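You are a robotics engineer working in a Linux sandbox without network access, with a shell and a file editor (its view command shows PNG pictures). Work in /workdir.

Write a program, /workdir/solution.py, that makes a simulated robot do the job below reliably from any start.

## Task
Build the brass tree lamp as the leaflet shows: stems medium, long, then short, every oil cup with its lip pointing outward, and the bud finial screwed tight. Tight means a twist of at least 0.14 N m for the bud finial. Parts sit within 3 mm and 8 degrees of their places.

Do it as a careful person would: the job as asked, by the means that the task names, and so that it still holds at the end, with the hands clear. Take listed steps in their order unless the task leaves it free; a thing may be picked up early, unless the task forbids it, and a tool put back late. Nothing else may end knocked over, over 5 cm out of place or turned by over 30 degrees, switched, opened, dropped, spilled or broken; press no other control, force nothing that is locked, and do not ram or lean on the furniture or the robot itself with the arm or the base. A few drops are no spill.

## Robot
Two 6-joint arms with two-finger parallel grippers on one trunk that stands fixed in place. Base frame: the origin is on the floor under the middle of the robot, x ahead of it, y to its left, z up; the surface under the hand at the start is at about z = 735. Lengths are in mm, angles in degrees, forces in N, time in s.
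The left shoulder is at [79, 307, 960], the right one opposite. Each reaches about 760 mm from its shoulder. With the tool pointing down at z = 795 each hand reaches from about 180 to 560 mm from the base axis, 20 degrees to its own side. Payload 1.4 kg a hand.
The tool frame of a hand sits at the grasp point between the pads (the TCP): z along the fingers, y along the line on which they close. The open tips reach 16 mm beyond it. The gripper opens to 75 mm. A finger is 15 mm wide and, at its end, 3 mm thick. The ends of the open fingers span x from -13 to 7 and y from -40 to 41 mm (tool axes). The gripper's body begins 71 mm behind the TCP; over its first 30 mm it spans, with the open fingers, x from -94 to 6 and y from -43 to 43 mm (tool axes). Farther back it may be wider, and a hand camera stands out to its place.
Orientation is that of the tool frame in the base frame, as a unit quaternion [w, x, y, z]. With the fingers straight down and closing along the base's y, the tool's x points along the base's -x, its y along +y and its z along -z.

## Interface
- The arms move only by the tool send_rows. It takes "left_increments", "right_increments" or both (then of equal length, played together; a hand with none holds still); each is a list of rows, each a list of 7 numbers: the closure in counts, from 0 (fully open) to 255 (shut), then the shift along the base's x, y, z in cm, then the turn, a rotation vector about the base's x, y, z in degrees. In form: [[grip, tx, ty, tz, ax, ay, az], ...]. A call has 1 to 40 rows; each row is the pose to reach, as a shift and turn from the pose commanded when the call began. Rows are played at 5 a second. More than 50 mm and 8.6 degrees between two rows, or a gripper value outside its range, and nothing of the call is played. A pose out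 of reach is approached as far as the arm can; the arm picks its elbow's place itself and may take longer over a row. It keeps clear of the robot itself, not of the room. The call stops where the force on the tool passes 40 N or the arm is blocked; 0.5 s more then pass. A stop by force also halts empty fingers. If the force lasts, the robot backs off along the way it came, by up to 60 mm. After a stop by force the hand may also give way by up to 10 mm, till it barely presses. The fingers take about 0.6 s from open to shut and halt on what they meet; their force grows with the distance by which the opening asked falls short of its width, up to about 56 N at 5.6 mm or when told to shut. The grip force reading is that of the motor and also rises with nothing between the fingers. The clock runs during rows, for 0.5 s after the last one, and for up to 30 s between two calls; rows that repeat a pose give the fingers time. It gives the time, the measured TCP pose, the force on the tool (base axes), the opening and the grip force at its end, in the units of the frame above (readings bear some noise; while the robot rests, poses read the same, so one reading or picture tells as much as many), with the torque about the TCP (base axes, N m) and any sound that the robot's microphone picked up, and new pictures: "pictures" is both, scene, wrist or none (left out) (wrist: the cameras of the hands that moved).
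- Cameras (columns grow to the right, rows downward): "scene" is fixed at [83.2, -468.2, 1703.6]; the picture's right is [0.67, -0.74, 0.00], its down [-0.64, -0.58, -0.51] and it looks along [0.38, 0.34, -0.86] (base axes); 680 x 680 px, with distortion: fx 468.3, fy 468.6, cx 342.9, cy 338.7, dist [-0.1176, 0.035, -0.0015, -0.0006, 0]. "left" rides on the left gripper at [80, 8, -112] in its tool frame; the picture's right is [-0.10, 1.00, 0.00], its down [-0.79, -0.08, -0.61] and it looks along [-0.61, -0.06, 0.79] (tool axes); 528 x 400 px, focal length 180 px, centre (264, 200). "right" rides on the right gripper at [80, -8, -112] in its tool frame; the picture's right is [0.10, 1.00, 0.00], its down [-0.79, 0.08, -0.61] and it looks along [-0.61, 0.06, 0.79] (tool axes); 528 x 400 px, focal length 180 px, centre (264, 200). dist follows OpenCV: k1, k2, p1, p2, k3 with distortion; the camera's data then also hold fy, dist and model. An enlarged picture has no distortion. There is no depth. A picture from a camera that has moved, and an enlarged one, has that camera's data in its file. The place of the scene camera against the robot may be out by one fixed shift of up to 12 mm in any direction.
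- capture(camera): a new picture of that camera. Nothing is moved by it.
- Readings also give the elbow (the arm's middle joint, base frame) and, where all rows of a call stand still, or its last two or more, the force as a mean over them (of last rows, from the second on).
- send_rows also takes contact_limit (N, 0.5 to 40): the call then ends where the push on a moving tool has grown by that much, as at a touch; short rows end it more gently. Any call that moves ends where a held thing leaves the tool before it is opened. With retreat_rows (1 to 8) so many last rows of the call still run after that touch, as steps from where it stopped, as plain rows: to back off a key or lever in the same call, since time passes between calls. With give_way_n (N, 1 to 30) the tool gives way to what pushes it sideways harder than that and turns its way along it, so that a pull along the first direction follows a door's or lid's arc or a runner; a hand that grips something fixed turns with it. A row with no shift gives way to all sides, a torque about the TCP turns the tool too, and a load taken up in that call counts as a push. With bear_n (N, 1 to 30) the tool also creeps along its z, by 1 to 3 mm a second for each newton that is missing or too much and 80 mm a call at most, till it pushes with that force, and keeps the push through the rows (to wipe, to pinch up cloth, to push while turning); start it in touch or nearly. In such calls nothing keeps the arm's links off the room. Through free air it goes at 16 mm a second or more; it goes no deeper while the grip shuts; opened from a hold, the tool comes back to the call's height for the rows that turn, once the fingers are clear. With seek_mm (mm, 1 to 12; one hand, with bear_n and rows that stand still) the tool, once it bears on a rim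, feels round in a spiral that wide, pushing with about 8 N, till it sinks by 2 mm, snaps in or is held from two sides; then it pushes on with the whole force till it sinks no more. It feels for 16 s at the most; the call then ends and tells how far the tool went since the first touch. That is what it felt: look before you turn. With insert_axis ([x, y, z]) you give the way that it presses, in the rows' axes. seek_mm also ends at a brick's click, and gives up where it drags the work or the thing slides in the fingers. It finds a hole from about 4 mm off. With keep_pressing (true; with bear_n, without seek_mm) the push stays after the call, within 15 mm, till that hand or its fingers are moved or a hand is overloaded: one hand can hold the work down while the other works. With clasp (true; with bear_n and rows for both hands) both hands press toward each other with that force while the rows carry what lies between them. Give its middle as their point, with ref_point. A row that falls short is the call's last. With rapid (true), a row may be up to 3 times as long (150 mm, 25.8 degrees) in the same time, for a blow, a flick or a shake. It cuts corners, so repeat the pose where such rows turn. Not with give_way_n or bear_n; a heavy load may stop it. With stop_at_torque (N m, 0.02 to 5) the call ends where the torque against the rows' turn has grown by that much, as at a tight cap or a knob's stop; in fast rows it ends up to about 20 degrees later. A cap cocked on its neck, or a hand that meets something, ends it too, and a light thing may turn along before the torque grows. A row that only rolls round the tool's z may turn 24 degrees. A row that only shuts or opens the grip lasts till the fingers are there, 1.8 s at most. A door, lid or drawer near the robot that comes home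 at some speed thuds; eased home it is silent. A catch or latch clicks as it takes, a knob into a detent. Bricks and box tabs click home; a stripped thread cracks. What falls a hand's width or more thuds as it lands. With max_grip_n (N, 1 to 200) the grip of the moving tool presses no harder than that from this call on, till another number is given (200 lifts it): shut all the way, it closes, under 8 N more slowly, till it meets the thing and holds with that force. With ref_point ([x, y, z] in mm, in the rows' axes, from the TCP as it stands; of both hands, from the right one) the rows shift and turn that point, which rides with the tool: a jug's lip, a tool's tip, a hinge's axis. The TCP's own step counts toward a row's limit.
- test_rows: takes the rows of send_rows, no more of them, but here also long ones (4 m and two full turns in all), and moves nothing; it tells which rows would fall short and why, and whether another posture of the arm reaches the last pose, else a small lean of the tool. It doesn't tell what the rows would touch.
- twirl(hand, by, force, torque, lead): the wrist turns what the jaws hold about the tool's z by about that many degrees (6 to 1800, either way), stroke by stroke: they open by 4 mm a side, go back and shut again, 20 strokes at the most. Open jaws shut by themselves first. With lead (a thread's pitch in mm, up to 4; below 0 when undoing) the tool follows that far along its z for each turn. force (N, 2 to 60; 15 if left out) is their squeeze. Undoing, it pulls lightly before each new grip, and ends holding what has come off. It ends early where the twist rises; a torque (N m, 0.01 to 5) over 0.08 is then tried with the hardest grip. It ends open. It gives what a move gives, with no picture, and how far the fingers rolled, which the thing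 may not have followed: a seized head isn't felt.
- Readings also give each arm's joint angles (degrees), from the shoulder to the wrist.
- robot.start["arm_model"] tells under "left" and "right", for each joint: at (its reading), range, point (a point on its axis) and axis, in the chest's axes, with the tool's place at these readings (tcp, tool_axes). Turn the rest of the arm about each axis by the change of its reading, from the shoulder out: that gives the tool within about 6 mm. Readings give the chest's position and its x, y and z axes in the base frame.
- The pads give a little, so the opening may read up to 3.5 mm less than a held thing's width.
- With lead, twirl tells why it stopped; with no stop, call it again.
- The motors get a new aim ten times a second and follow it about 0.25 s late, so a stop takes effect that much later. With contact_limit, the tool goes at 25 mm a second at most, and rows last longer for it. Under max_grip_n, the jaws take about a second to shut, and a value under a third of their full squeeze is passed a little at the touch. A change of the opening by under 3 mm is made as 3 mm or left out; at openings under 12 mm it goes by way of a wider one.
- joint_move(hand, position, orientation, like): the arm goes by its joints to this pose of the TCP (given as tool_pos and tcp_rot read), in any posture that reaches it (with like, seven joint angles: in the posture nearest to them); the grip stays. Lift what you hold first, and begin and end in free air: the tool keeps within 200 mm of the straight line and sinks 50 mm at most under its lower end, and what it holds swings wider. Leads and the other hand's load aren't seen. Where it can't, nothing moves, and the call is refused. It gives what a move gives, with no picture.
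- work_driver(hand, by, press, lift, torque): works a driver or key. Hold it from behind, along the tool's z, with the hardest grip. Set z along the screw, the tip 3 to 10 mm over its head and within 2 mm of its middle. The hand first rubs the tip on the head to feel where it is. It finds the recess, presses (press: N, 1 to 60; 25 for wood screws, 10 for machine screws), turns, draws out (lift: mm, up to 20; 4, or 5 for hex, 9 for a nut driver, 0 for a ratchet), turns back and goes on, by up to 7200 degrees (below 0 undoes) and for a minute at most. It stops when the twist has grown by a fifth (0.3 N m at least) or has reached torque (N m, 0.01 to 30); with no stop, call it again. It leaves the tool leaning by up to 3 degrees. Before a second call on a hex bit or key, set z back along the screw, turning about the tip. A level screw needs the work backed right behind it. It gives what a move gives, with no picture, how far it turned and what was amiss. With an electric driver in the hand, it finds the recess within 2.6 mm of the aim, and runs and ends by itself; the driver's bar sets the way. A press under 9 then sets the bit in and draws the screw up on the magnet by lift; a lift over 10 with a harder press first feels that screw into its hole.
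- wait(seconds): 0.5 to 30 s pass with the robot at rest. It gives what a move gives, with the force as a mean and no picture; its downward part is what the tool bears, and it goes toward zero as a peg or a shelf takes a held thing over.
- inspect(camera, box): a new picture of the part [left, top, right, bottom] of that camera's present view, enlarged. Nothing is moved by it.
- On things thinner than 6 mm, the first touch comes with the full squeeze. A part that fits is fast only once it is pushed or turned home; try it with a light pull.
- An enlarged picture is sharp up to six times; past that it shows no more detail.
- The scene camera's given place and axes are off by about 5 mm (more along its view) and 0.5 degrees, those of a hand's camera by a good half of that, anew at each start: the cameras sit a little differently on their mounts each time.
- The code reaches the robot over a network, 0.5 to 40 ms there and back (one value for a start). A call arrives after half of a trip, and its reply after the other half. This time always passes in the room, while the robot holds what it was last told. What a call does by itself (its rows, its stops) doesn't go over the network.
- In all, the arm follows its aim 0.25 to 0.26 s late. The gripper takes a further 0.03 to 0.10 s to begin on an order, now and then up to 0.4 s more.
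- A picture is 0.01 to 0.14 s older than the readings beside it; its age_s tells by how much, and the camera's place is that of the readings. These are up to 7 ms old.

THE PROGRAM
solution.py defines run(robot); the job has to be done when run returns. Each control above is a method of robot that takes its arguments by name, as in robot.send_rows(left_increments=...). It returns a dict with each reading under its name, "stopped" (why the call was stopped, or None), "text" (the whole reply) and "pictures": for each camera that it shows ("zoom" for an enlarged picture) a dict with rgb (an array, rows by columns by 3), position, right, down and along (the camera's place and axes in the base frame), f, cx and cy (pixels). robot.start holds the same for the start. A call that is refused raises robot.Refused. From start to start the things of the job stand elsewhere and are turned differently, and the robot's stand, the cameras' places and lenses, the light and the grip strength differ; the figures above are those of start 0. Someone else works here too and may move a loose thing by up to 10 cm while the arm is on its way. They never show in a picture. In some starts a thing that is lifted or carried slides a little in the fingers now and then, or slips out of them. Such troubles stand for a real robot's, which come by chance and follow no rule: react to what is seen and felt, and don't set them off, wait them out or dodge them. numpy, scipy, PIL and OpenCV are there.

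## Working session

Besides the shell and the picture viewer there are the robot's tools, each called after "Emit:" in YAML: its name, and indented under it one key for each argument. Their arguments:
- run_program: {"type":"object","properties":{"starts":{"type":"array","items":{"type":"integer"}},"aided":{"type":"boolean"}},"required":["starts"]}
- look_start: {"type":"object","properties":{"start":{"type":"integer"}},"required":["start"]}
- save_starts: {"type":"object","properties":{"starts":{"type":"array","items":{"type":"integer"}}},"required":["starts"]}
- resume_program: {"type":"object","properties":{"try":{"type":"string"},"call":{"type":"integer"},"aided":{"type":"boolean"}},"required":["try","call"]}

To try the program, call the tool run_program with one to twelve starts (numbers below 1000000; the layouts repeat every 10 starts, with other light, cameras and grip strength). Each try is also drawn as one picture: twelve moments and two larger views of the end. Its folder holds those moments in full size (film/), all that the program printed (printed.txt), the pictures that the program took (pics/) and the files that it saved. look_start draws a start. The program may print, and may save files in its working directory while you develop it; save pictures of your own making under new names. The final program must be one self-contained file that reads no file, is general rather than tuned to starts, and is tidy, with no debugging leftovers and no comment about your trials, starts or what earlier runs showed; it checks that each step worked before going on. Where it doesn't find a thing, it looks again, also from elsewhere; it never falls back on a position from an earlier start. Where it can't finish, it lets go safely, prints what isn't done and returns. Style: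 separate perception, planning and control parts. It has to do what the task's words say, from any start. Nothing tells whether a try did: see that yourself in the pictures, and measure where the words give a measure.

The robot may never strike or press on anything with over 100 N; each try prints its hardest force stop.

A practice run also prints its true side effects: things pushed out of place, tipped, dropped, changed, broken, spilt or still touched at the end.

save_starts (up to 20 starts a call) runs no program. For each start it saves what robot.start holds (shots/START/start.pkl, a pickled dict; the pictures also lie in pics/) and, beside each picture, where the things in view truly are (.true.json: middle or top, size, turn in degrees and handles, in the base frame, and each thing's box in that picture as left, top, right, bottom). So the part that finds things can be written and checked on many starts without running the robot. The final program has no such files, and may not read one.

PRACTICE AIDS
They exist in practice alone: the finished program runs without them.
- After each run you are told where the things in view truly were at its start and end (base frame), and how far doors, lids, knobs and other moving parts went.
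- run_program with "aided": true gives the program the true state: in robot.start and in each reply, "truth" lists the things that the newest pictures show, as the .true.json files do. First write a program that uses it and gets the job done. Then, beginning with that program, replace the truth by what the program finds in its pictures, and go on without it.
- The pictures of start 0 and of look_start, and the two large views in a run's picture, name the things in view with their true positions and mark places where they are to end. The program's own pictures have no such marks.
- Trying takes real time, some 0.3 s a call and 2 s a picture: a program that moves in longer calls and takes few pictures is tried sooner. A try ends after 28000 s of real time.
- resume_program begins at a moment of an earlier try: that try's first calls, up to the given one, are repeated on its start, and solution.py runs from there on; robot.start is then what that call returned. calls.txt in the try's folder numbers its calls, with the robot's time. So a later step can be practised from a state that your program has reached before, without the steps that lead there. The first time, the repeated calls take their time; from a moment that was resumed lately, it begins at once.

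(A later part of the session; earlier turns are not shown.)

View /workdir/view/a.png

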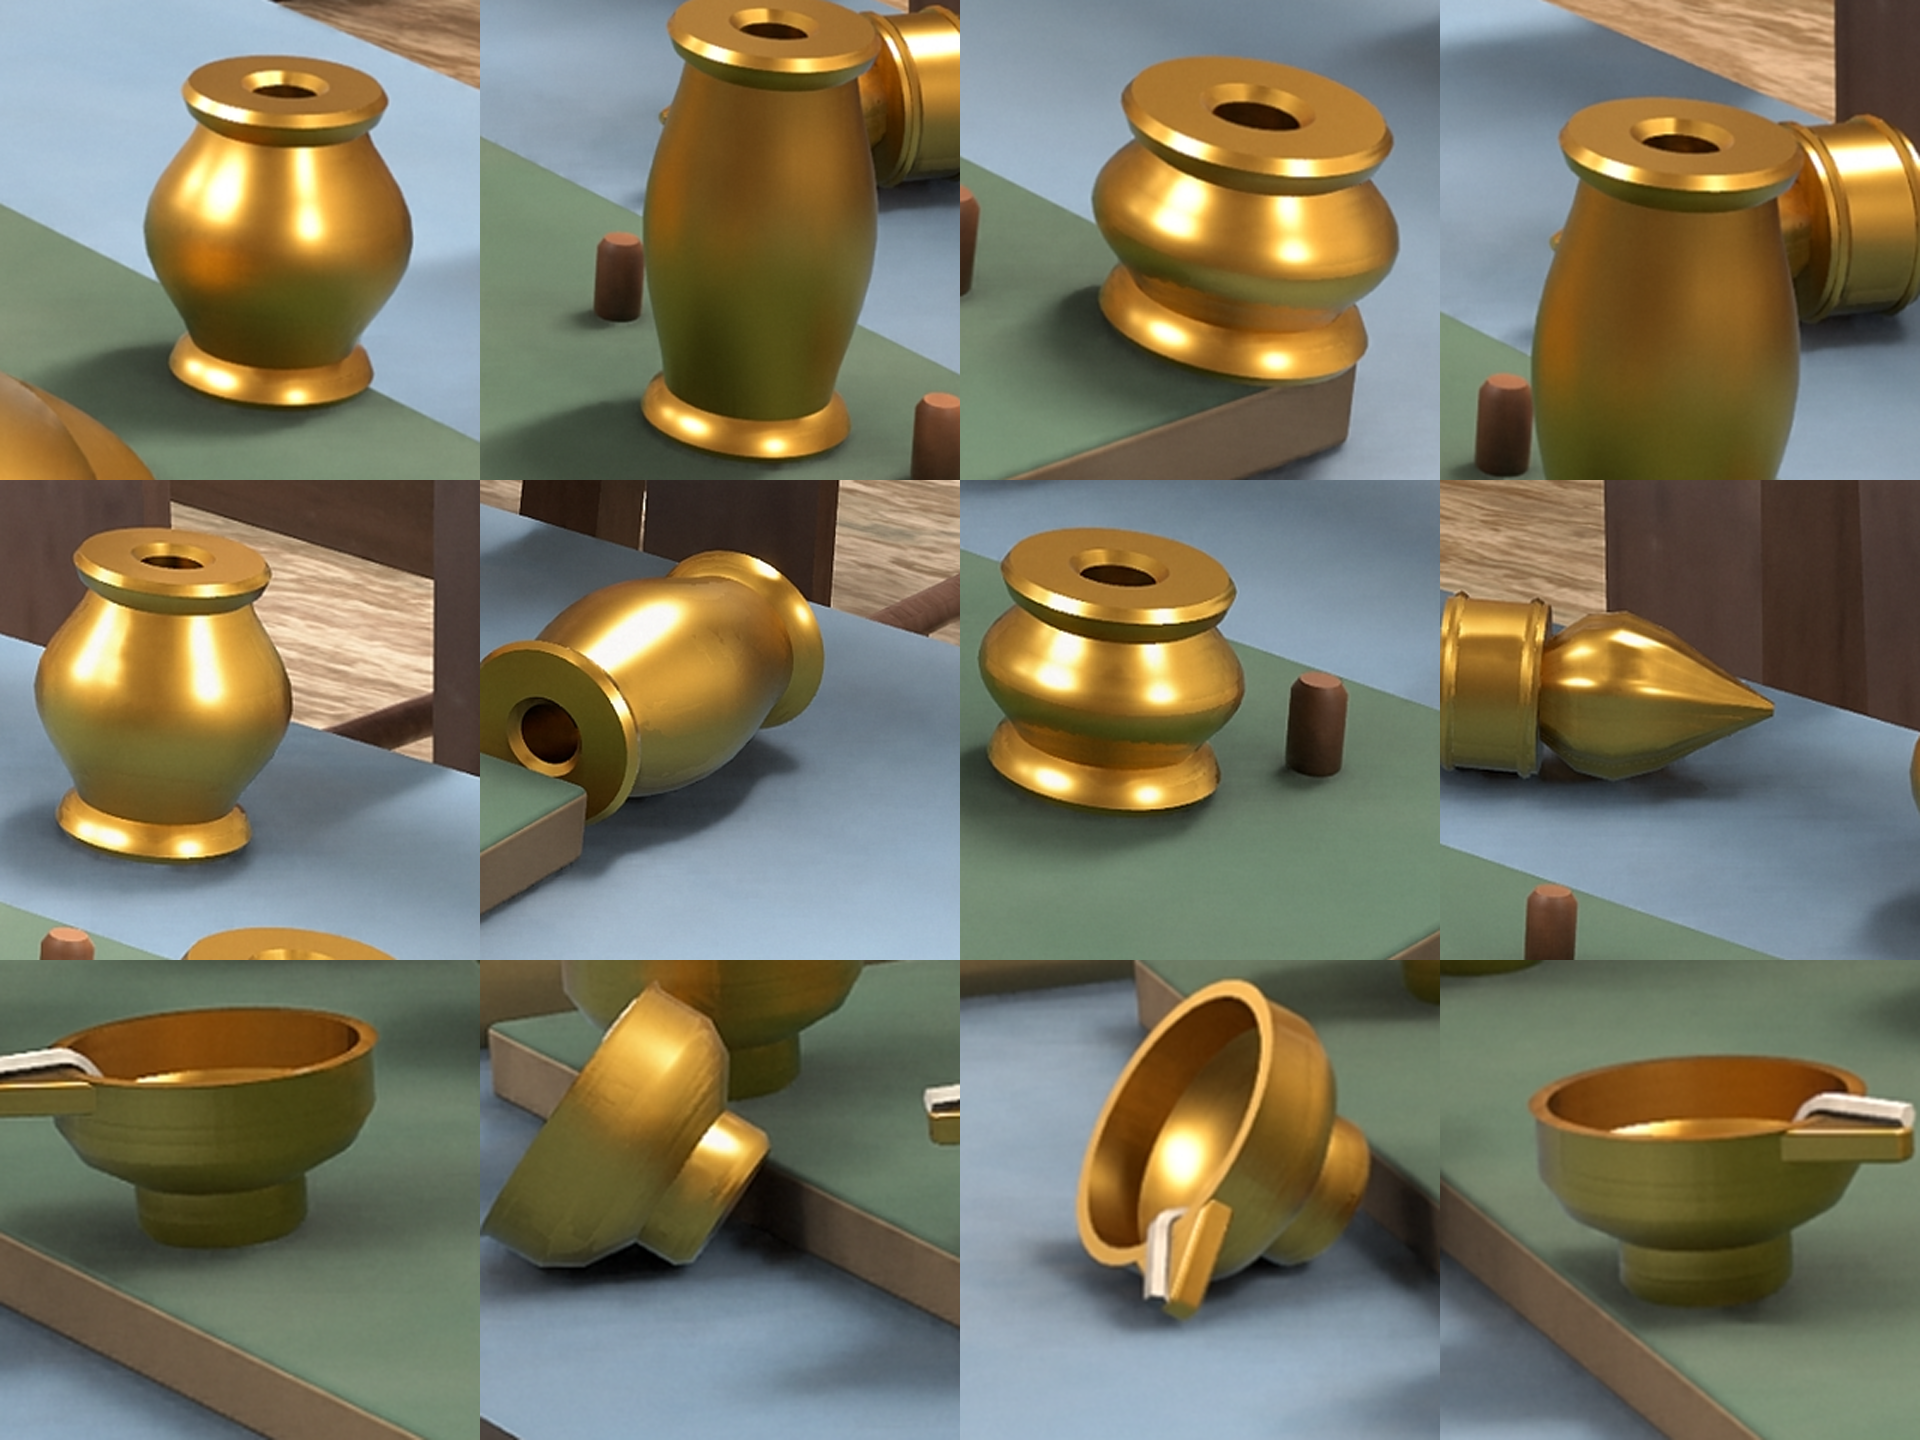

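View /workdir/view/b.png

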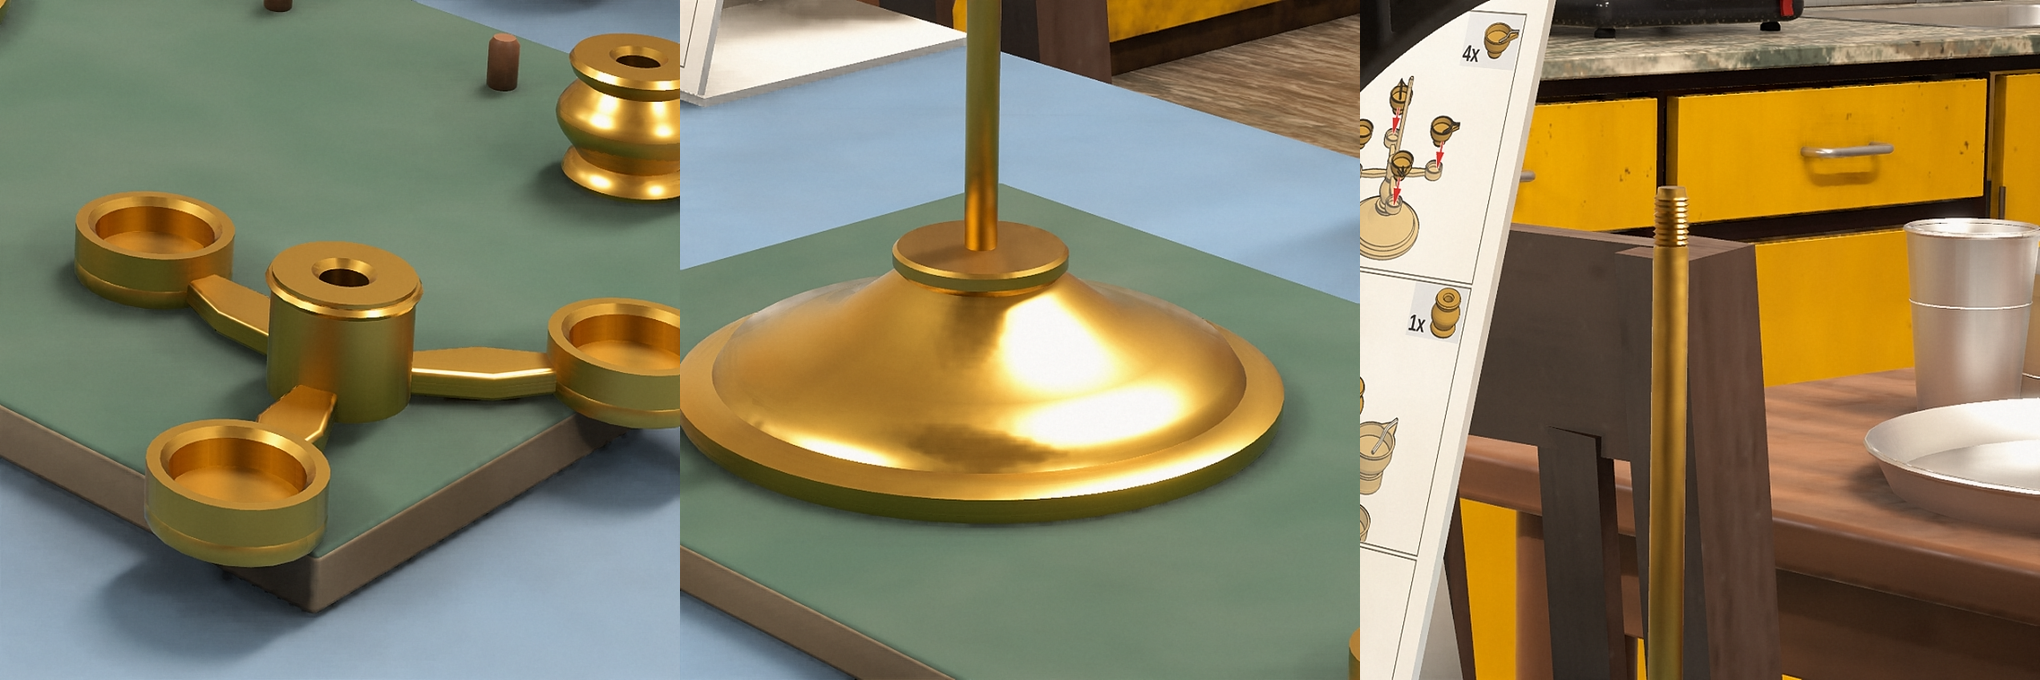

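```bash
cd /workdir; mkdir -p dev
python3 - <<'EOF'
import pickle,numpy as np
from scipy.spatial.transform import Rotation as R
for s in [0,1,5,12,16]:
  st=pickle.load(open(f'shots/{s}/start.pkl','rb'))
  for side in ['left','right']:
    m=st['arm_model'][side]; P=np.array(m['point']); A=np.array(m['axis']); q=m['at']; T=np.array(m['tool_axes']); tcp=np.array(m['tcp'])
    rad=np.cross(A[1],[0,0,1]); 
    ua=P[3]-P[1]; fa=P[4]-P[3]
    W=P[5]+A[5]*((P[6]-P[5])@A[5])
    el=lambda v: np.degrees(np.arctan2(v[2],v@rad))
    print(side,q,'yaw',round(np.degrees(np.arctan2(rad[1],rad[0])),2),'L',np.linalg.norm(ua).round(2),np.linalg.norm(fa).round(2),np.linalg.norm(W-P[4]).round(2),'el',(el(ua)+q[1]).round(2),(el(fa)+q[1]-q[3]).round(2),(el(W-P[4])+q[1]-q[3]+q[4]).round(2),(T@(tcp-W)).round(2), P[0])
    c=st['pictures'][side]; qq=st[side+'_tcp_rot']; Rt=R.from_quat(qq[1:]+qq[:1]).as_matrix()
    print('    cam',(Rt.T@(c['position']-st[side+'_tool_pos'])).round(1),(Rt.T@c['right']).round(3),(Rt.T@c['along']).round(3), np.round(tcp+st['chest position']-st[side+'_tool_pos'],1))
EOF
```

```text
left [-21.87, 5.58, 0.0, 100.73, 73.62, 90.52, -21.77] yaw 21.87 L 263.95 252.29 73.94 el 90.0 -97.69 -111.54 [4.4010e+01 5.0000e-02 1.6637e+02] [ 60.  300.  -40.9]
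    cam [  80.9    7.7 -112.5] [-0.099  0.995 -0.001] [-0.608 -0.06   0.792] [-0.   0.2  0.3]
right [11.78, 7.48, 0.0, 91.87, 80.64, 89.8, 11.66] yaw 11.78 L 264.04 252.25 74.0 el 90.01 -80.0 -93.73 [ 4.4020e+01 -2.0000e-02  1.6623e+02] [  60.  -300.   -40.9]
    cam [  79.9   -7.5 -111.4] [0.096 0.995 0.   ] [-0.608  0.058  0.792] [-0.1  0.2  0.1]
left [-32.9, 4.74, 0.0, 100.74, 74.22, 90.32, -32.67] yaw 32.9 L 264.0 252.22 73.91 el 90.0 -97.73 -111.46 [4.3980e+01 7.0000e-02 1.6633e+02] [ 60.  300.  -40.9]
    cam [  79.6    8.  -112.3] [-0.098  0.995 -0.001] [-0.608 -0.059  0.792] [-0.4 -0.1  0.3]
right [27.57, 9.95, 0.0, 88.6, 81.29, 89.84, 27.5] yaw 27.57 L 263.98 252.19 73.91 el 89.99 -73.44 -87.16 [ 4.4060e+01 -3.0000e-02  1.6634e+02] [  60.  -300.   -40.9]
    cam [  79.9   -8.1 -111.6] [0.097 0.995 0.   ] [-0.608  0.059  0.792] [-0.3 -0.3  0.1]
left [29.6, 13.37, 0.0, 86.34, 80.16, 89.78, 29.47] yaw -29.6 L 263.93 252.28 73.99 el 90.02 -68.9 -82.66 [4.3970e+01 5.0000e-02 1.6632e+02] [ 60.  300.  -40.9]
    cam [  79.3    7.4 -111.9] [-0.097  0.995  0.   ] [-0.608 -0.059  0.791] [ 0.2  0.1 -0.1]
right [-37.32, 3.82, 0.0, 102.31, 73.51, 90.43, -37.2] yaw -37.32 L 263.99 252.22 74.05 el 89.99 -100.85 -114.62 [ 4.3970e+01 -1.0000e-02  1.6625e+02] [  60.  -300.   -40.9]
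    cam [  80.4   -8.2 -111.4] [ 0.098  0.995 -0.001] [-0.609  0.061  0.791] [ 0.2  0.1 -0.1]
left [-21.26, 5.7, 0.0, 100.72, 73.49, 90.54, -21.15] yaw 21.26 L 264.01 252.23 73.97 el 89.99 -97.68 -111.46 [4.3950e+01 5.0000e-02 1.6633e+02] [ 60.  300.  -40.9]
    cam [  80.7    7.2 -112.2] [-0.098  0.995 -0.001] [-0.61  -0.059  0.79 ] [-0.1  0.2  0. ]
right [10.86, 6.43, 0.0, 91.84, 81.83, 89.8, 10.8] yaw 10.86 L 263.97 252.26 74.03 el 89.98 -79.91 -93.67 [ 4.4000e+01 -3.0000e-02  1.6627e+02] [  60.  -300.   -40.9]
    cam [  80.4   -7.6 -111.7] [0.096 0.995 0.001] [-0.61   0.058  0.79 ] [ 0.   0.  -0.2]
left [-24.81, 5.19, 0.0, 100.85, 73.78, 90.32, -24.56] yaw 24.81 L 263.98 252.23 74.02 el 90.02 -97.93 -111.69 [4.4010e+01 3.0000e-02 1.6626e+02] [ 60.  300.  -40.9]
    cam [  79.2    7.8 -112.2] [-0.096  0.995  0.003] [-0.61  -0.061  0.79 ] [0.1 0.  0. ]
right [-41.72, 3.21, 0.0, 102.91, 73.58, 90.49, -41.47] yaw -41.72 L 264.02 252.28 74.01 el 89.99 -102.06 -115.84 [ 43.99   0.   166.27] [  60.  -300.   -40.9]
    cam [  80.3   -8.2 -111.7] [0.1   0.995 0.001] [-0.609  0.061  0.791] [0.  0.1 0. ]
```

```bash
cd /workdir; cat > dev/kin.py <<'EOF'
import numpy as np
from scipy.spatial.transform import Rotation as Rot
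D=np.radians
def rx(a): c,s=np.cos(D(a)),np.sin(D(a)); return np.array([[1,0,0],[0,c,-s],[0,s,c]])
def ry(a): c,s=np.cos(D(a)),np.sin(D(a)); return np.array([[c,0,s],[0,1,0],[-s,0,c]])
def rz(a): c,s=np.cos(D(a)),np.sin(D(a)); return np.array([[c,-s,0],[s,c,0],[0,0,1]])
def T(R,p):
    M=np.eye(4); M[:3,:3]=R; M[:3,3]=p; return M
BASE={'left':np.array([60,300,960.]),'right':np.array([60,-300,960.])}
L1,L2,L3,BEND=264.0,252.24,74.0,13.76
TOOL=np.array([44.0,0,166.3])
def fk(side,q):
    d=lambda a:np.array([np.sin(D(a)),0,np.cos(D(a))])
    ph=q[1]+q[2]+q[3]
    w=np.array([20.,0,0])+L1*d(q[1])+L2*d(q[1]+q[2]-BEND)+L3*d(ph)
    R=rz(q[0])@ry(ph)@rx(q[4])@rz(q[5])
    return T(R,BASE[side]+rz(q[0])@w+R@TOOL)
def ik(side,M):
    R=M[:3,:3]; w=M[:3,3]-R@TOOL-BASE[side]
    yaw=np.degrees(np.arctan2(w[1],w[0])); A=rz(-yaw)@R
    ph=np.degrees(np.arctan2(A[0,2],A[2,2]))%360
    q5=np.degrees(-np.arcsin(A[1,2])); q6=np.degrees(np.arctan2(A[1,0],A[1,1]))
    r=np.hypot(w[0],w[1])-20-L3*np.sin(D(ph)); h=w[2]-L3*np.cos(D(ph))
    c=(r*r+h*h-L1*L1-L2*L2)/(2*L1*L2)
    if abs(c)>1: return None
    e=np.arccos(c); q2=np.degrees(np.arctan2(r,h)-np.arctan2(L2*np.sin(e),L1+L2*c)); q3=np.degrees(e)+BEND
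    return np.array([yaw,q2,q3,ph-q2-q3,q5,q6])
def qread(side,r):
    a=r[side+'_joint angles']; s=1 if side=='right' else -1
    return np.array([s*a[0],a[1],a[3],a[4],s*(a[5]-90),s*a[6]])
def pread(side,r):
    q=list(r[side+'_tcp_rot']); return T(Rot.from_quat(q[1:]+q[:1]).as_matrix(),r[side+'_tool_pos'])
def tool(p,az,a): return T(rz(az)@ry(180-a),p)
class Arm:
    def __init__(s,robot,side):
        s.robot=robot; s.side=side; s.last=robot.start; s.cmd=pread(side,robot.start); s.grip=0
    def play(s,poses,grip=None,**kw):
        if grip is not None: s.grip=grip
        for i in range(0,len(poses),40):
            ch=poses[i:i+40]
            rows=[[s.grip]+list((P[:3,3]-s.cmd[:3,3])/10)+list(Rot.from_matrix(P[:3,:3]@s.cmd[:3,:3].T).as_rotvec(degrees=True)) for P in ch]
            rows=[[float(x) for x in r] for r in rows]
            s.last=s.robot.send_rows(**{s.side+'_increments':rows},pictures='none',**kw); s.cmd=ch[-1]
            if s.last['stopped']: print('STOP',s.last['text']); break
        return s.last
    def goq(s,q,mm=35,deg=6,hold=1,**kw):
        q0=ik(s.side,s.cmd); n=1
        while True:
            P=[fk(s.side,q0+(q-q0)*t) for t in np.linspace(0,1,n+1)]
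            if all(np.linalg.norm(a[:3,3]-b[:3,3])<mm and np.degrees(Rot.from_matrix(a[:3,:3].T@b[:3,:3]).magnitude())<deg for a,b in zip(P,P[1:])): break
            n+=1
        return s.play(P[1:]+[P[-1]]*hold,**kw)
    def go(s,M,**kw): return s.goq(ik(s.side,M),**kw)
    def line(s,M,mm=10,hold=1,**kw):
        n=max(1,int(np.ceil(np.linalg.norm(M[:3,3]-s.cmd[:3,3])/mm)))
        rv=Rot.from_matrix(M[:3,:3]@s.cmd[:3,:3].T).as_rotvec(); n=max(n,int(np.ceil(np.degrees(np.linalg.norm(rv))/6)))
        P=[T(Rot.from_rotvec(rv*t).as_matrix()@s.cmd[:3,:3],s.cmd[:3,3]*(1-t)+M[:3,3]*t) for t in np.linspace(0,1,n+1)[1:]]
        return s.play(P+[P[-1]]*hold,**kw)
    @property
    def q(s): return qread(s.side,s.last)
    @property
    def pose(s): return pread(s.side,s.last)
EOF
cat > solution.py <<'EOF'
import sys; sys.path.insert(0,'/workdir/dev')
from kin import *
import pickle,time
np.set_printoptions(precision=2,suppress=True,linewidth=160)
def run(robot):
    A=Arm(robot,'right'); log=[]
    print('fk check',A.q,ik('right',A.pose),ik('left',pread('left',robot.start)),qread('left',robot.start))
    def rep(n):
        qc=ik('right',A.cmd); print(n,'t',A.last['time'],'dq',A.q-qc,'dp',A.pose[:3,3]-A.cmd[:3,3],'F',A.last['right_contact_force'],A.last['right_moment'])
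    A.play([A.cmd]*2); rep('still')
    t0=time.time()
    for p,az,a in [([330,-260,950],0,0),([330,-100,950],0,0),([330,-400,950],0,0),([330,-400,950],60,0),([330,-400,950],-60,0),([330,-400,950],0,30),([450,-400,900],0,50),([600,-400,900],0,50),([450,-400,1000],0,55),([450,-400,1000],50,55),([400,-400,1000],-50,55),([330,-300,1000],0,-10),([330,-300,900],0,20)]:
        A.go(tool(p,az,a)); rep((p,az,a))
        r=robot.capture(camera='right'); log.append((A.cmd,A.last,r))
    print('real',time.time()-t0)
    robot.wait(seconds=3); A.play([A.cmd]); rep('after wait')
    q=ik('right',A.cmd)
    for step in [0.25]*8+[-0.25]*12+[0.25]*4:
        q=q+step; A.goq(q,hold=0); rep(step)
    print('real',time.time()-t0)
    print(A.last['text'])
    pickle.dump(log,open('log.pkl','wb'))
EOF
```

```text
(no output)
```

Emit:
run_program:
  starts: [5]
  aided: true

```text
start 5: the program ran to its end; ended at 59 s after 53 calls; force stops 0; side effects: none; picture: runs/005_start5/film.png
truly, at the start (base frame, mm): medium lamp stem middle [624.0, -253.0, 757.0], turned 11.0 degrees; four-armed crown middle [520.0, 190.0, 759.0], turned -90.0 degrees; brass oil cup middle [416.0, 410.0, 760.0], turned 60.0 degrees; brass oil cup middle [487.0, 416.0, 760.0], turned 100.0 degrees; brass oil cup middle [561.0, 410.0, 760.0], turned 110.0 degrees; brass oil cup middle [385.0, 154.0, 760.0], turned 43.0 degrees; long lamp stem middle [343.0, -342.0, 750.0], turned -89.0 degrees; three-armed crown middle [482.0, -438.0, 759.0], turned 121.0 degrees; brass oil cup middle [352.0, 319.0, 747.0], turned -95.0 degrees; brass oil cup middle [459.0, 307.0, 760.0], turned 160.0 degrees; brass oil cup middle [563.0, 322.0, 760.0], turned -30.0 degrees; short lamp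 stem middle [640.0, -457.0, 751.0], turned -78.0 degrees; bud finial middle [586.0, -154.0, 760.0], turned 170.0 degrees; lamp parts board middle [488.0, 280.0, 741.0], turned -90.0 degrees; lamp work board middle [488.0, -280.0, 747.0], turned -90.0 degrees; leaflet middle [668.0, 270.0, 882.0], turned -90.0 degrees
truly, at the end (base frame, mm): medium lamp stem middle [624.0, -253.0, 757.0], turned 11.0 degrees; four-armed crown middle [520.0, 190.0, 759.0], turned -90.0 degrees; brass oil cup middle [416.0, 410.0, 760.0], turned 60.0 degrees; brass oil cup middle [487.0, 416.0, 760.0], turned 100.0 degrees; brass oil cup middle [561.0, 410.0, 760.0], turned 110.0 degrees; brass oil cup middle [385.0, 154.0, 760.0], turned 43.0 degrees; long lamp stem middle [343.0, -342.0, 750.0], turned -89.0 degrees; three-armed crown middle [482.0, -438.0, 759.0], turned 121.0 degrees; brass oil cup middle [352.0, 319.0, 747.0], turned -95.0 degrees; brass oil cup middle [459.0, 307.0, 760.0], turned 160.0 degrees; brass oil cup middle [563.0, 322.0, 760.0], turned -30.0 degrees; short lamp stem middle [640.0, -457.0, 751.0], turned -78.0 degrees; bud finial middle [586.0, -154.0, 760.0], turned 170.0 degrees; lamp foot middle [478.0, -210.0, 863.0], turned -90.0 degrees; lamp work board middle [488.0, -280.0, 747.0], turned -90.0 degrees; lamp parts board middle [488.0, 280.0, 741.0], turned -90.0 degrees
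76 -2.89  1.4   1.3 ] dp [ 2.63 -2.83 -4.27] F [-1.3, -0.7, -0.4] [0.01, 0.04, 0.01]
-0.25 t 50.0 dq [-0.05 -0.72  2.01 -3.14  1.35  1.35] dp [ 2.59 -3.22 -4.31] F [-0.8, 0.6, -2.2] [-0.04, -0.04, 0.0]
-0.25 t 50.7 dq [ 0.   -0.77  1.96 -3.09  1.4   1.3 ] dp [ 2.27 -2.98 -4.5 ] F [1.7, 0.8, 0.2] [0.02, 0.04, 0.02]
-0.25 t 51.4 dq [-0.05 -0.72  1.81 -2.84  1.35  1.25] dp [ 2.67 -2.93 -3.43] F [-2.0, 0.1, 0.1] [-0.01, 0.02, 0.02]
-0.25 t 52.1 dq [ 0.   -0.77  1.86 -2.79  1.4   1.4 ] dp [ 1.89 -2.84 -4.01] F [2.3, 0.9, -0.6] [-0.02, 0.01, -0.03]
-0.25 t 52.9 dq [-0.05 -0.72  2.11 -3.14  1.15  1.05] dp [ 1.63 -2.93 -5.13] F [0.2, 0.2, -0.9] [-0.03, -0.01, -0.02]
-0.25 t 53.6 dq [ 0.1  -0.67  2.06 -3.19  1.4   1.3 ] dp [ 2.5 -2.8 -4.7] F [1.1, 1.1, -1.6] [0.02, -0.03, 0.01]
-0.25 t 54.3 dq [ 0.05 -0.92  2.31 -3.34  1.35  1.45] dp [ 1.79 -2.54 -4.61] F [-0.4, 0.7, -0.1] [-0.05, 0.02, -0.01]
-0.25 t 55.0 dq [ 0.1  -0.77  2.16 -3.19  1.4   1.2 ] dp [ 1.41 -2.86 -4.87] F [-0.2, 0.0, -1.1] [-0.03, 0.03, 0.03]
-0.25 t 55.7 dq [-0.05 -0.92  2.21 -3.24  1.25  1.35] dp [ 1.76 -3.36 -4.46] F [1.4, 1.2, -1.0] [-0.02, -0.03, -0.03]
-0.25 t 56.4 dq [-0.1  -0.77  2.06 -3.19  1.2   1.2 ] dp [ 2.43 -3.04 -4.21] F [2.7, 0.7, 0.4] [-0.01, 0.06, -0.02]
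0.25 t 57.1 dq [-0.05 -0.72  1.91 -3.14  1.15  1.15] dp [ 2.86 -2.96 -3.26] F [1.4, -0.7, 0.8] [0.02, 0.04, 0.03]
0.25 t 57.9 dq [-0.1  -0.87  2.06 -3.29  0.9   1.  ] dp [ 3.21 -2.46 -3.57] F [-0.6, -0.2, -0.1] [0.02, -0.03, 0.0]
0.25 t 58.6 dq [-0.25 -0.92  2.01 -3.34  1.05  1.15] dp [ 3.59 -2.94 -3.21] F [-0.8, -1.0, 0.6] [0.0, -0.03, 0.01]
0.25 t 59.3 dq [-0.1  -0.87  1.96 -3.19  1.1   1.  ] dp [ 3.2 -3.  -3.4] F [-1.3, -0.5, 0.1] [-0.01, -0.03, 0.0]
real 61.03224992752075
time: 59.3
left_tool_pos: [305.4, 134.8, 994.5]
left_tcp_rot: [0.0, 0.001, 1.0, -0.002]
left_contact_force: [-0.5, 0.3, -0.2]
left_moment: [0.01, 0.02, 0.03]
left_gripper_width: 75.1
left_finger_force: 0.1
left_joint angles: [29.6, 13.4, 0.0, 86.3, 80.2, 89.8, 29.5]
left_elbow: [130.0, 260.1, 1216.9]
right_tool_pos: [333.2, -303.0, 896.6]
right_tcp_rot: [0.192, 0.011, 0.981, -0.008]
right_contact_force: [-1.3, -0.5, 0.1]
right_moment: [-0.01, -0.03, 0.0]
right_gripper_width: 75.1
right_finger_force: 0.1
right_joint angles: [-0.1, -7.3, 0.0, 131.0, 34.2, 91.1, 1.0]
right_elbow: [47.0, -300.0, 1222.0]
right joints allow a turn about the tool's z of: [120.0, -120.0]
chest position: [0.2, 0.0, 960.0]
chest axes: [[1.0, 0.0, 0.0], [0.0, 1.0, 0.0], [0.0, 0.0, 1.0]]
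```

```bash
cd /workdir; cat $(ls -d runs/*|tail -1)/printed.txt
```

```text
fk check [-37.3   3.8 102.3  73.5   0.4 -37.2] [-37.32   3.85 102.25  73.55   0.46 -37.2 ] [-29.62  13.39  86.28  80.21   0.2  -29.5 ] [-29.6  13.4  86.3  80.2   0.2 -29.5]
still t 0.9 dq [ 0.02 -0.05  0.05 -0.05 -0.06  0.  ] dp [ 0.  -0.1 -0.1] F [0.1, -0.3, -0.6] [-0.03, 0.0, -0.03]
([330, -260, 950], 0, 0) t 3.3 dq [ 0.24 -0.14  0.13  0.11 -0.    0.04] dp [-1.1  0.8  0.4] F [0.9, 0.6, 0.7] [0.04, -0.01, 0.06]
([330, -100, 950], 0, 0) t 5.0 dq [ 0.21 -0.26 -0.05  0.01 -0.1   0.01] dp [-0.9  1.1  1.1] F [-1.6, -0.7, -1.1] [0.06, -0.03, 0.01]
([330, -400, 950], 0, 0) t 7.7 dq [ 0.07  0.34 -0.46  0.32  0.3   0.17] dp [ 0.6 -0.7  0.4] F [1.0, -0.9, 0.9] [-0.03, -0.02, 0.0]
([330, -400, 950], 60, 0) t 10.7 dq [0.07 0.04 0.07 0.09 0.   0.37] dp [-0.9  0.6 -0.2] F [-1.9, 0.7, 0.0] [-0.03, 0.0, -0.05]
([330, -400, 950], -60, 0) t 15.6 dq [ 0.11 -0.04  0.01 -0.06 -0.   -0.19] dp [0.3 0.  0.3] F [-2.6, 1.9, -0.5] [0.0, 0.0, 0.03]
([330, -400, 950], 0, 30) t 18.7 dq [ 0.17 -0.11  0.13 -0.    0.32  0.46] dp [-0.7  0.4 -0.4] F [2.0, -1.1, 0.3] [0.03, -0.01, 0.02]
([450, -400, 900], 0, 50) t 20.4 dq [-0.03 -0.28  0.02  0.17 -0.08 -0.24] dp [-0.6  0.1  1.2] F [0.9, -0.1, 0.5] [-0.06, 0.02, 0.05]
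([600, -400, 900], 0, 50) t 22.2 dq [-0.12 -0.1   0.21 -0.32 -0.34 -0.31] dp [ 0.1 -0.5  0.6] F [-4.8, 1.0, 0.0] [0.01, -0.06, 0.02]
([450, -400, 1000], 0, 55) t 24.1 dq [ 0.12 -0.28  0.28 -0.34  0.14  0.02] dp [-0.3  0.4  0.7] F [2.6, -1.0, 0.2] [0.0, -0.05, -0.04]
([450, -400, 1000], 50, 55) t 27.0 dq [-0.06  0.03 -0.16  0.07  0.01  0.04] dp [ 0.2 -0.2  0.6] F [0.2, 1.2, -0.1] [0.0, -0.01, 0.01]
([400, -400, 1000], -50, 55) t 32.4 dq [-0.01 -0.02  0.03  0.34 -0.07 -0.12] dp [-0.9  0.  -0.9] F [1.3, 0.2, 0.7] [0.02, 0.02, 0.0]
([330, -300, 1000], 0, -10) t 35.9 dq [-0.2  -1.34  2.   -2.76  1.3   1.4 ] dp [ 2.5 -3.6 -4. ] F [-0.2, -0.5, -1.7] [-0.02, -0.04, -0.04]
([330, -300, 900], 0, 20) t 37.8 dq [-0.1  -0.77  1.96 -2.99  1.2   1.3 ] dp [ 2.3 -3.2 -3.9] F [1.9, -0.5, 0.0] [0.02, 0.0, 0.01]
real 41.74618864059448
after wait t 42.0 dq [-0.1  -0.77  1.96 -2.99  1.2   1.3 ] dp [ 2.2 -3.2 -4. ] F [1.0, 0.8, 0.6] [0.01, 0.01, -0.02]
0.25 t 42.8 dq [-0.15 -0.92  2.01 -3.14  1.05  1.15] dp [ 2.83 -2.63 -3.53] F [0.8, -0.6, 1.7] [-0.04, -0.02, 0.03]
0.25 t 43.5 dq [-0.2  -0.87  2.16 -3.29  0.9   0.9 ] dp [ 2.89 -2.94 -4.21] F [-0.4, -0.4, -1.5] [0.0, -0.04, 0.01]
0.25 t 44.2 dq [-0.45 -1.02  2.11 -3.24  0.65  0.65] dp [ 3.07 -3.53 -3.63] F [-0.8, 0.0, 0.1] [-0.03, 0.01, -0.01]
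0.25 t 45.0 dq [-0.2  -0.77  1.86 -2.99  1.1   1.2 ] dp [ 2.77 -3.28 -3.9 ] F [1.7, 0.6, 0.2] [-0.01, 0.02, -0.03]
0.25 t 45.7 dq [-0.15 -0.62  1.81 -3.14  1.05  1.05] dp [ 3.19 -3.32 -4.21] F [-2.8, -0.2, 0.4] [-0.05, -0.04, -0.02]
0.25 t 46.4 dq [-0.1  -1.07  2.26 -3.39  1.2   1.  ] dp [ 2.53 -3.33 -4.07] F [2.2, -0.1, -0.4] [0.02, 0.03, -0.02]
0.25 t 47.1 dq [-0.05 -1.02  2.01 -3.24  1.25  0.95] dp [ 3.6  -3.01 -3.57] F [-0.2, -1.4, 0.6] [0.02, -0.06, 0.05]
0.25 t 47.9 dq [-0.1  -0.87  1.96 -3.19  1.1   1.  ] dp [ 3.08 -2.87 -3.82] F [-1.2, -1.7, -0.7] [0.02, -0.05, 0.01]
-0.25 t 48.6 dq [ 0.05 -0.82  1.91 -2.94  1.25  1.15] dp [ 2.3  -2.51 -3.87] F [2.2, -0.1, -0.2] [0.01, 0.06, 0.02]
-0.25 t 49.3 dq [ 0.1  -0.57  1.76 -2.89  1.4   1.3 ] dp [ 2.63 -2.83 -4.27] F [-1.3, -0.7, -0.4] [0.01, 0.04, 0.01]
-0.25 t 50.0 dq [-0.05 -0.72  2.01 -3.14  1.35  1.35] dp [ 2.59 -3.22 -4.31] F [-0.8, 0.6, -2.2] [-0.04, -0.04, 0.0]
-0.25 t 50.7 dq [ 0.   -0.77  1.96 -3.09  1.4   1.3 ] dp [ 2.27 -2.98 -4.5 ] F [1.7, 0.8, 0.2] [0.02, 0.04, 0.02]
-0.25 t 51.4 dq [-0.05 -0.72  1.81 -2.84  1.35  1.25] dp [ 2.67 -2.93 -3.43] F [-2.0, 0.1, 0.1] [-0.01, 0.02, 0.02]
-0.25 t 52.1 dq [ 0.   -0.77  1.86 -2.79  1.4   1.4 ] dp [ 1.89 -2.84 -4.01] F [2.3, 0.9, -0.6] [-0.02, 0.01, -0.03]
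-0.25 t 52.9 dq [-0.05 -0.72  2.11 -3.14  1.15  1.05] dp [ 1.63 -2.93 -5.13] F [0.2, 0.2, -0.9] [-0.03, -0.01, -0.02]
-0.25 t 53.6 dq [ 0.1  -0.67  2.06 -3.19  1.4   1.3 ] dp [ 2.5 -2.8 -4.7] F [1.1, 1.1, -1.6] [0.02, -0.03, 0.01]
-0.25 t 54.3 dq [ 0.05 -0.92  2.31 -3.34  1.35  1.45] dp [ 1.79 -2.54 -4.61] F [-0.4, 0.7, -0.1] [-0.05, 0.02, -0.01]
-0.25 t 55.0 dq [ 0.1  -0.77  2.16 -3.19  1.4   1.2 ] dp [ 1.41 -2.86 -4.87] F [-0.2, 0.0, -1.1] [-0.03, 0.03, 0.03]
-0.25 t 55.7 dq [-0.05 -0.92  2.21 -3.24  1.25  1.35] dp [ 1.76 -3.36 -4.46] F [1.4, 1.2, -1.0] [-0.02, -0.03, -0.03]
-0.25 t 56.4 dq [-0.1  -0.77  2.06 -3.19  1.2   1.2 ] dp [ 2.43 -3.04 -4.21] F [2.7, 0.7, 0.4] [-0.01, 0.06, -0.02]
0.25 t 57.1 dq [-0.05 -0.72  1.91 -3.14  1.15  1.15] dp [ 2.86 -2.96 -3.26] F [1.4, -0.7, 0.8] [0.02, 0.04, 0.03]
0.25 t 57.9 dq [-0.1  -0.87  2.06 -3.29  0.9   1.  ] dp [ 3.21 -2.46 -3.57] F [-0.6, -0.2, -0.1] [0.02, -0.03, 0.0]
0.25 t 58.6 dq [-0.25 -0.92  2.01 -3.34  1.05  1.15] dp [ 3.59 -2.94 -3.21] F [-0.8, -1.0, 0.6] [0.0, -0.03, 0.01]
0.25 t 59.3 dq [-0.1  -0.87  1.96 -3.19  1.1   1.  ] dp [ 3.2 -3.  -3.4] F [-1.3, -0.5, 0.1] [-0.01, -0.03, 0.0]
real 61.03224992752075
time: 59.3
left_tool_pos: [305.4, 134.8, 994.5]
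left_tcp_rot: [0.0, 0.001, 1.0, -0.002]
left_contact_force: [-0.5, 0.3, -0.2]
left_moment: [0.01, 0.02, 0.03]
left_gripper_width: 75.1
left_finger_force: 0.1
left_joint angles: [29.6, 13.4, 0.0, 86.3, 80.2, 89.8, 29.5]
left_elbow: [130.0, 260.1, 1216.9]
right_tool_pos: [333.2, -303.0, 896.6]
right_tcp_rot: [0.192, 0.011, 0.981, -0.008]
right_contact_force: [-1.3, -0.5, 0.1]
right_moment: [-0.01, -0.03, 0.0]
right_gripper_width: 75.1
right_finger_force: 0.1
right_joint angles: [-0.1, -7.3, 0.0, 131.0, 34.2, 91.1, 1.0]
right_elbow: [47.0, -300.0, 1222.0]
right joints allow a turn about the tool's z of: [120.0, -120.0]
chest position: [0.2, 0.0, 960.0]
chest axes: [[1.0, 0.0, 0.0], [0.0, 1.0, 0.0], [0.0, 0.0, 1.0]]
```

```bash
cd /workdir; cat > dev/v1.py <<'EOF'
import sys; sys.path.insert(0,'/workdir/dev')
from kin import *
import pickle,cv2
log=pickle.load(open('runs/005_start5/log.pkl','rb'))
def proj(c,P):
    d=np.array(P,float)-c['position']; z=d@c['along']
    return np.stack([c['cx']+c['f']*(d@c['right'])/z, c['cy']+c['f']*(d@c['down'])/z],-1),z
ims=[]
for cmd,last,r in log[:12]:
    c=r['pictures']['right']; im=c['rgb'].copy()
    t=np.linspace(0,1,200)[:,None]
    C=np.array([[373,-475,747],[603,-475,747],[603,-85,747],[373,-85,747]],float)
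    P=np.vstack([C[i]*(1-t)+C[(i+1)%4]*t for i in range(4)]+[np.array([478,-210,788])*(1-t)+np.array([478,-210,980])*t]+[np.hstack([478+73*np.cos(t*6.28),-210+73*np.sin(t*6.28),753+0*t])])
    uv,z=proj(c,P)
    for (u,v),zz in zip(uv,z):
        if zz>0 and 0<=u<527 and 0<=v<399: im[int(v),int(u)]=(255,0,0)
    ims.append(im)
cv2.imwrite('view/a.png',np.vstack([np.hstack(ims[i:i+3]) for i in range(0,12,3)])[...,::-1])
EOF
python3 dev/v1.py
```

```text
(no output)
```

View /workdir/view/a.png

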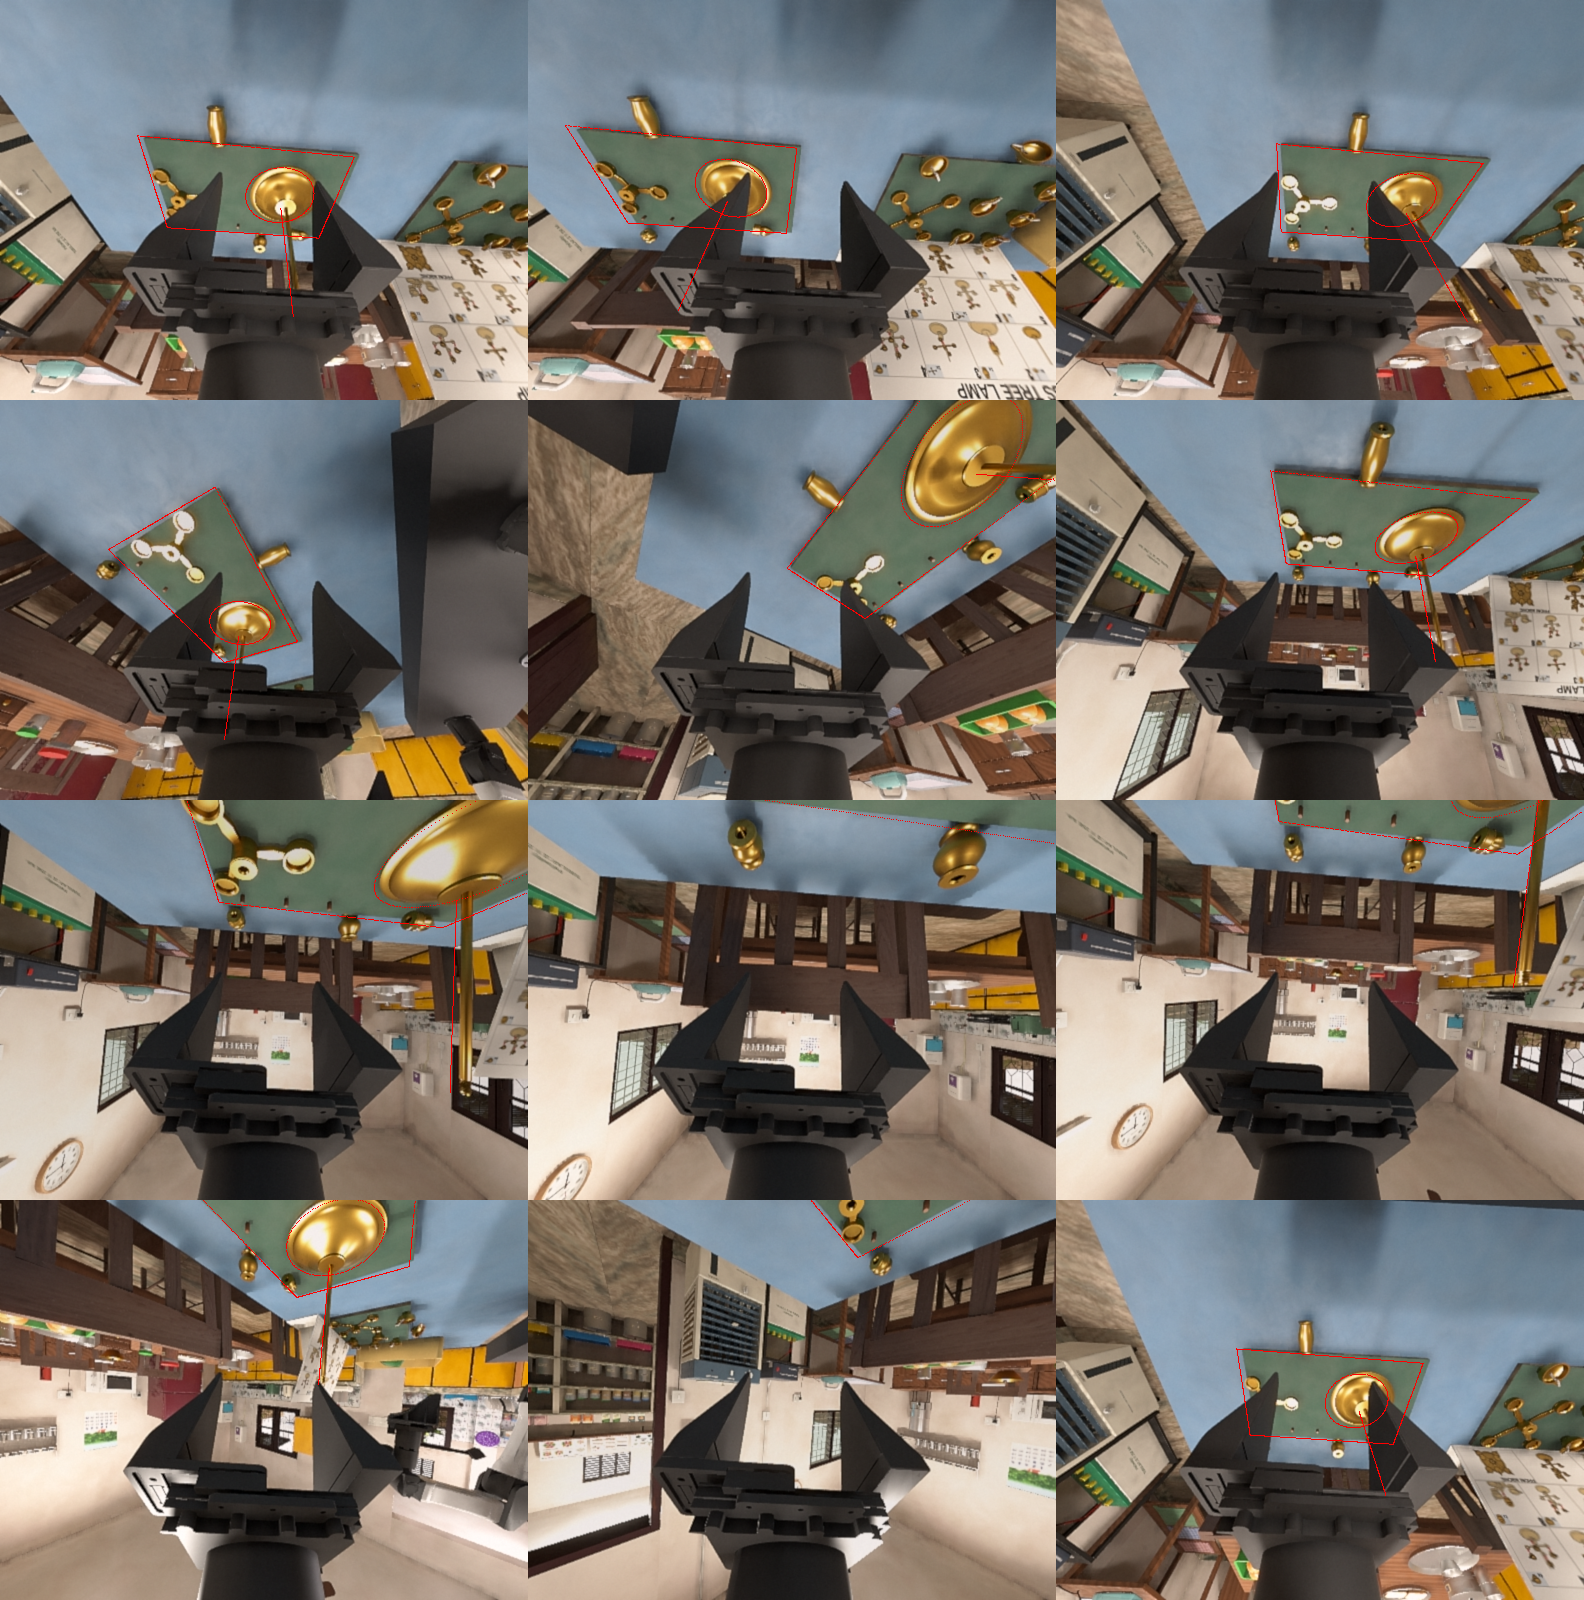

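```bash
cd /workdir
cat > dev/v2.py <<'EOF'
import numpy as np,pickle,cv2
a,_=pickle.load(open('runs/004_start10/z.pkl','rb'))
b,_=pickle.load(open('runs/004_start19/z.pkl','rb'))
def warp(x,off,W=28,H=36,S=9,axis=None):
    n,p,c=x; p=np.array(p,float)
    v=p-c['position']; v/=np.linalg.norm(v)
    up=np.array([0,0,1.]) if axis is None else axis
    r=np.cross(v,up); r/=np.linalg.norm(r)
    xs=np.arange(-W*S,W*S)/S; ys=-np.arange(-H*S,H*S)/S
    X,Y=np.meshgrid(xs+off[0],ys+off[1]); P=p+X[...,None]*r+Y[...,None]*up-c['position']
    z=P@c['along']; im=cv2.remap(c['rgb'],(c['cx']+c['f']*(P@c['right'])/z).astype('f4'),(c['cy']+c['f']*(P@c['down'])/z).astype('f4'),cv2.INTER_CUBIC)
    ov=im.copy()
    for k in range(-35,36,5):
        col=(255,0,0) if k%10==0 else (255,255,255)
        cv2.line(ov,((W+k)*S,0),((W+k)*S,2*H*S),col,1); cv2.line(ov,(0,(H+k)*S),(2*W*S,(H+k)*S),col,1)
    print(n,np.degrees(np.arcsin(-v[2])))
    return cv2.addWeighted(im,.6,ov,.4,0)
ax=lambda y:np.array([np.cos(np.radians(y)),np.sin(np.radians(y)),0])
ims=[warp(a[0],(-10,4)),warp(b[6],(6,4)),warp(a[11],(-10,4)),warp(b[5],(-2,0)),warp(a[12],(-4,0),axis=ax(-57-0)),warp(a[7],(0,0))]
cv2.imwrite('view/a.png',np.vstack([np.hstack(ims[:3]),np.hstack(ims[3:])])[...,::-1])
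EOF
python3 dev/v2.py
```

```text
medium lamp stem 19.675349823686833
long lamp stem 22.439472889767025
short lamp stem 23.110230798467427
brass oil cup 15.613065307959879
bud finial 19.21355503060585
three-armed crown 26.658276693862586
```

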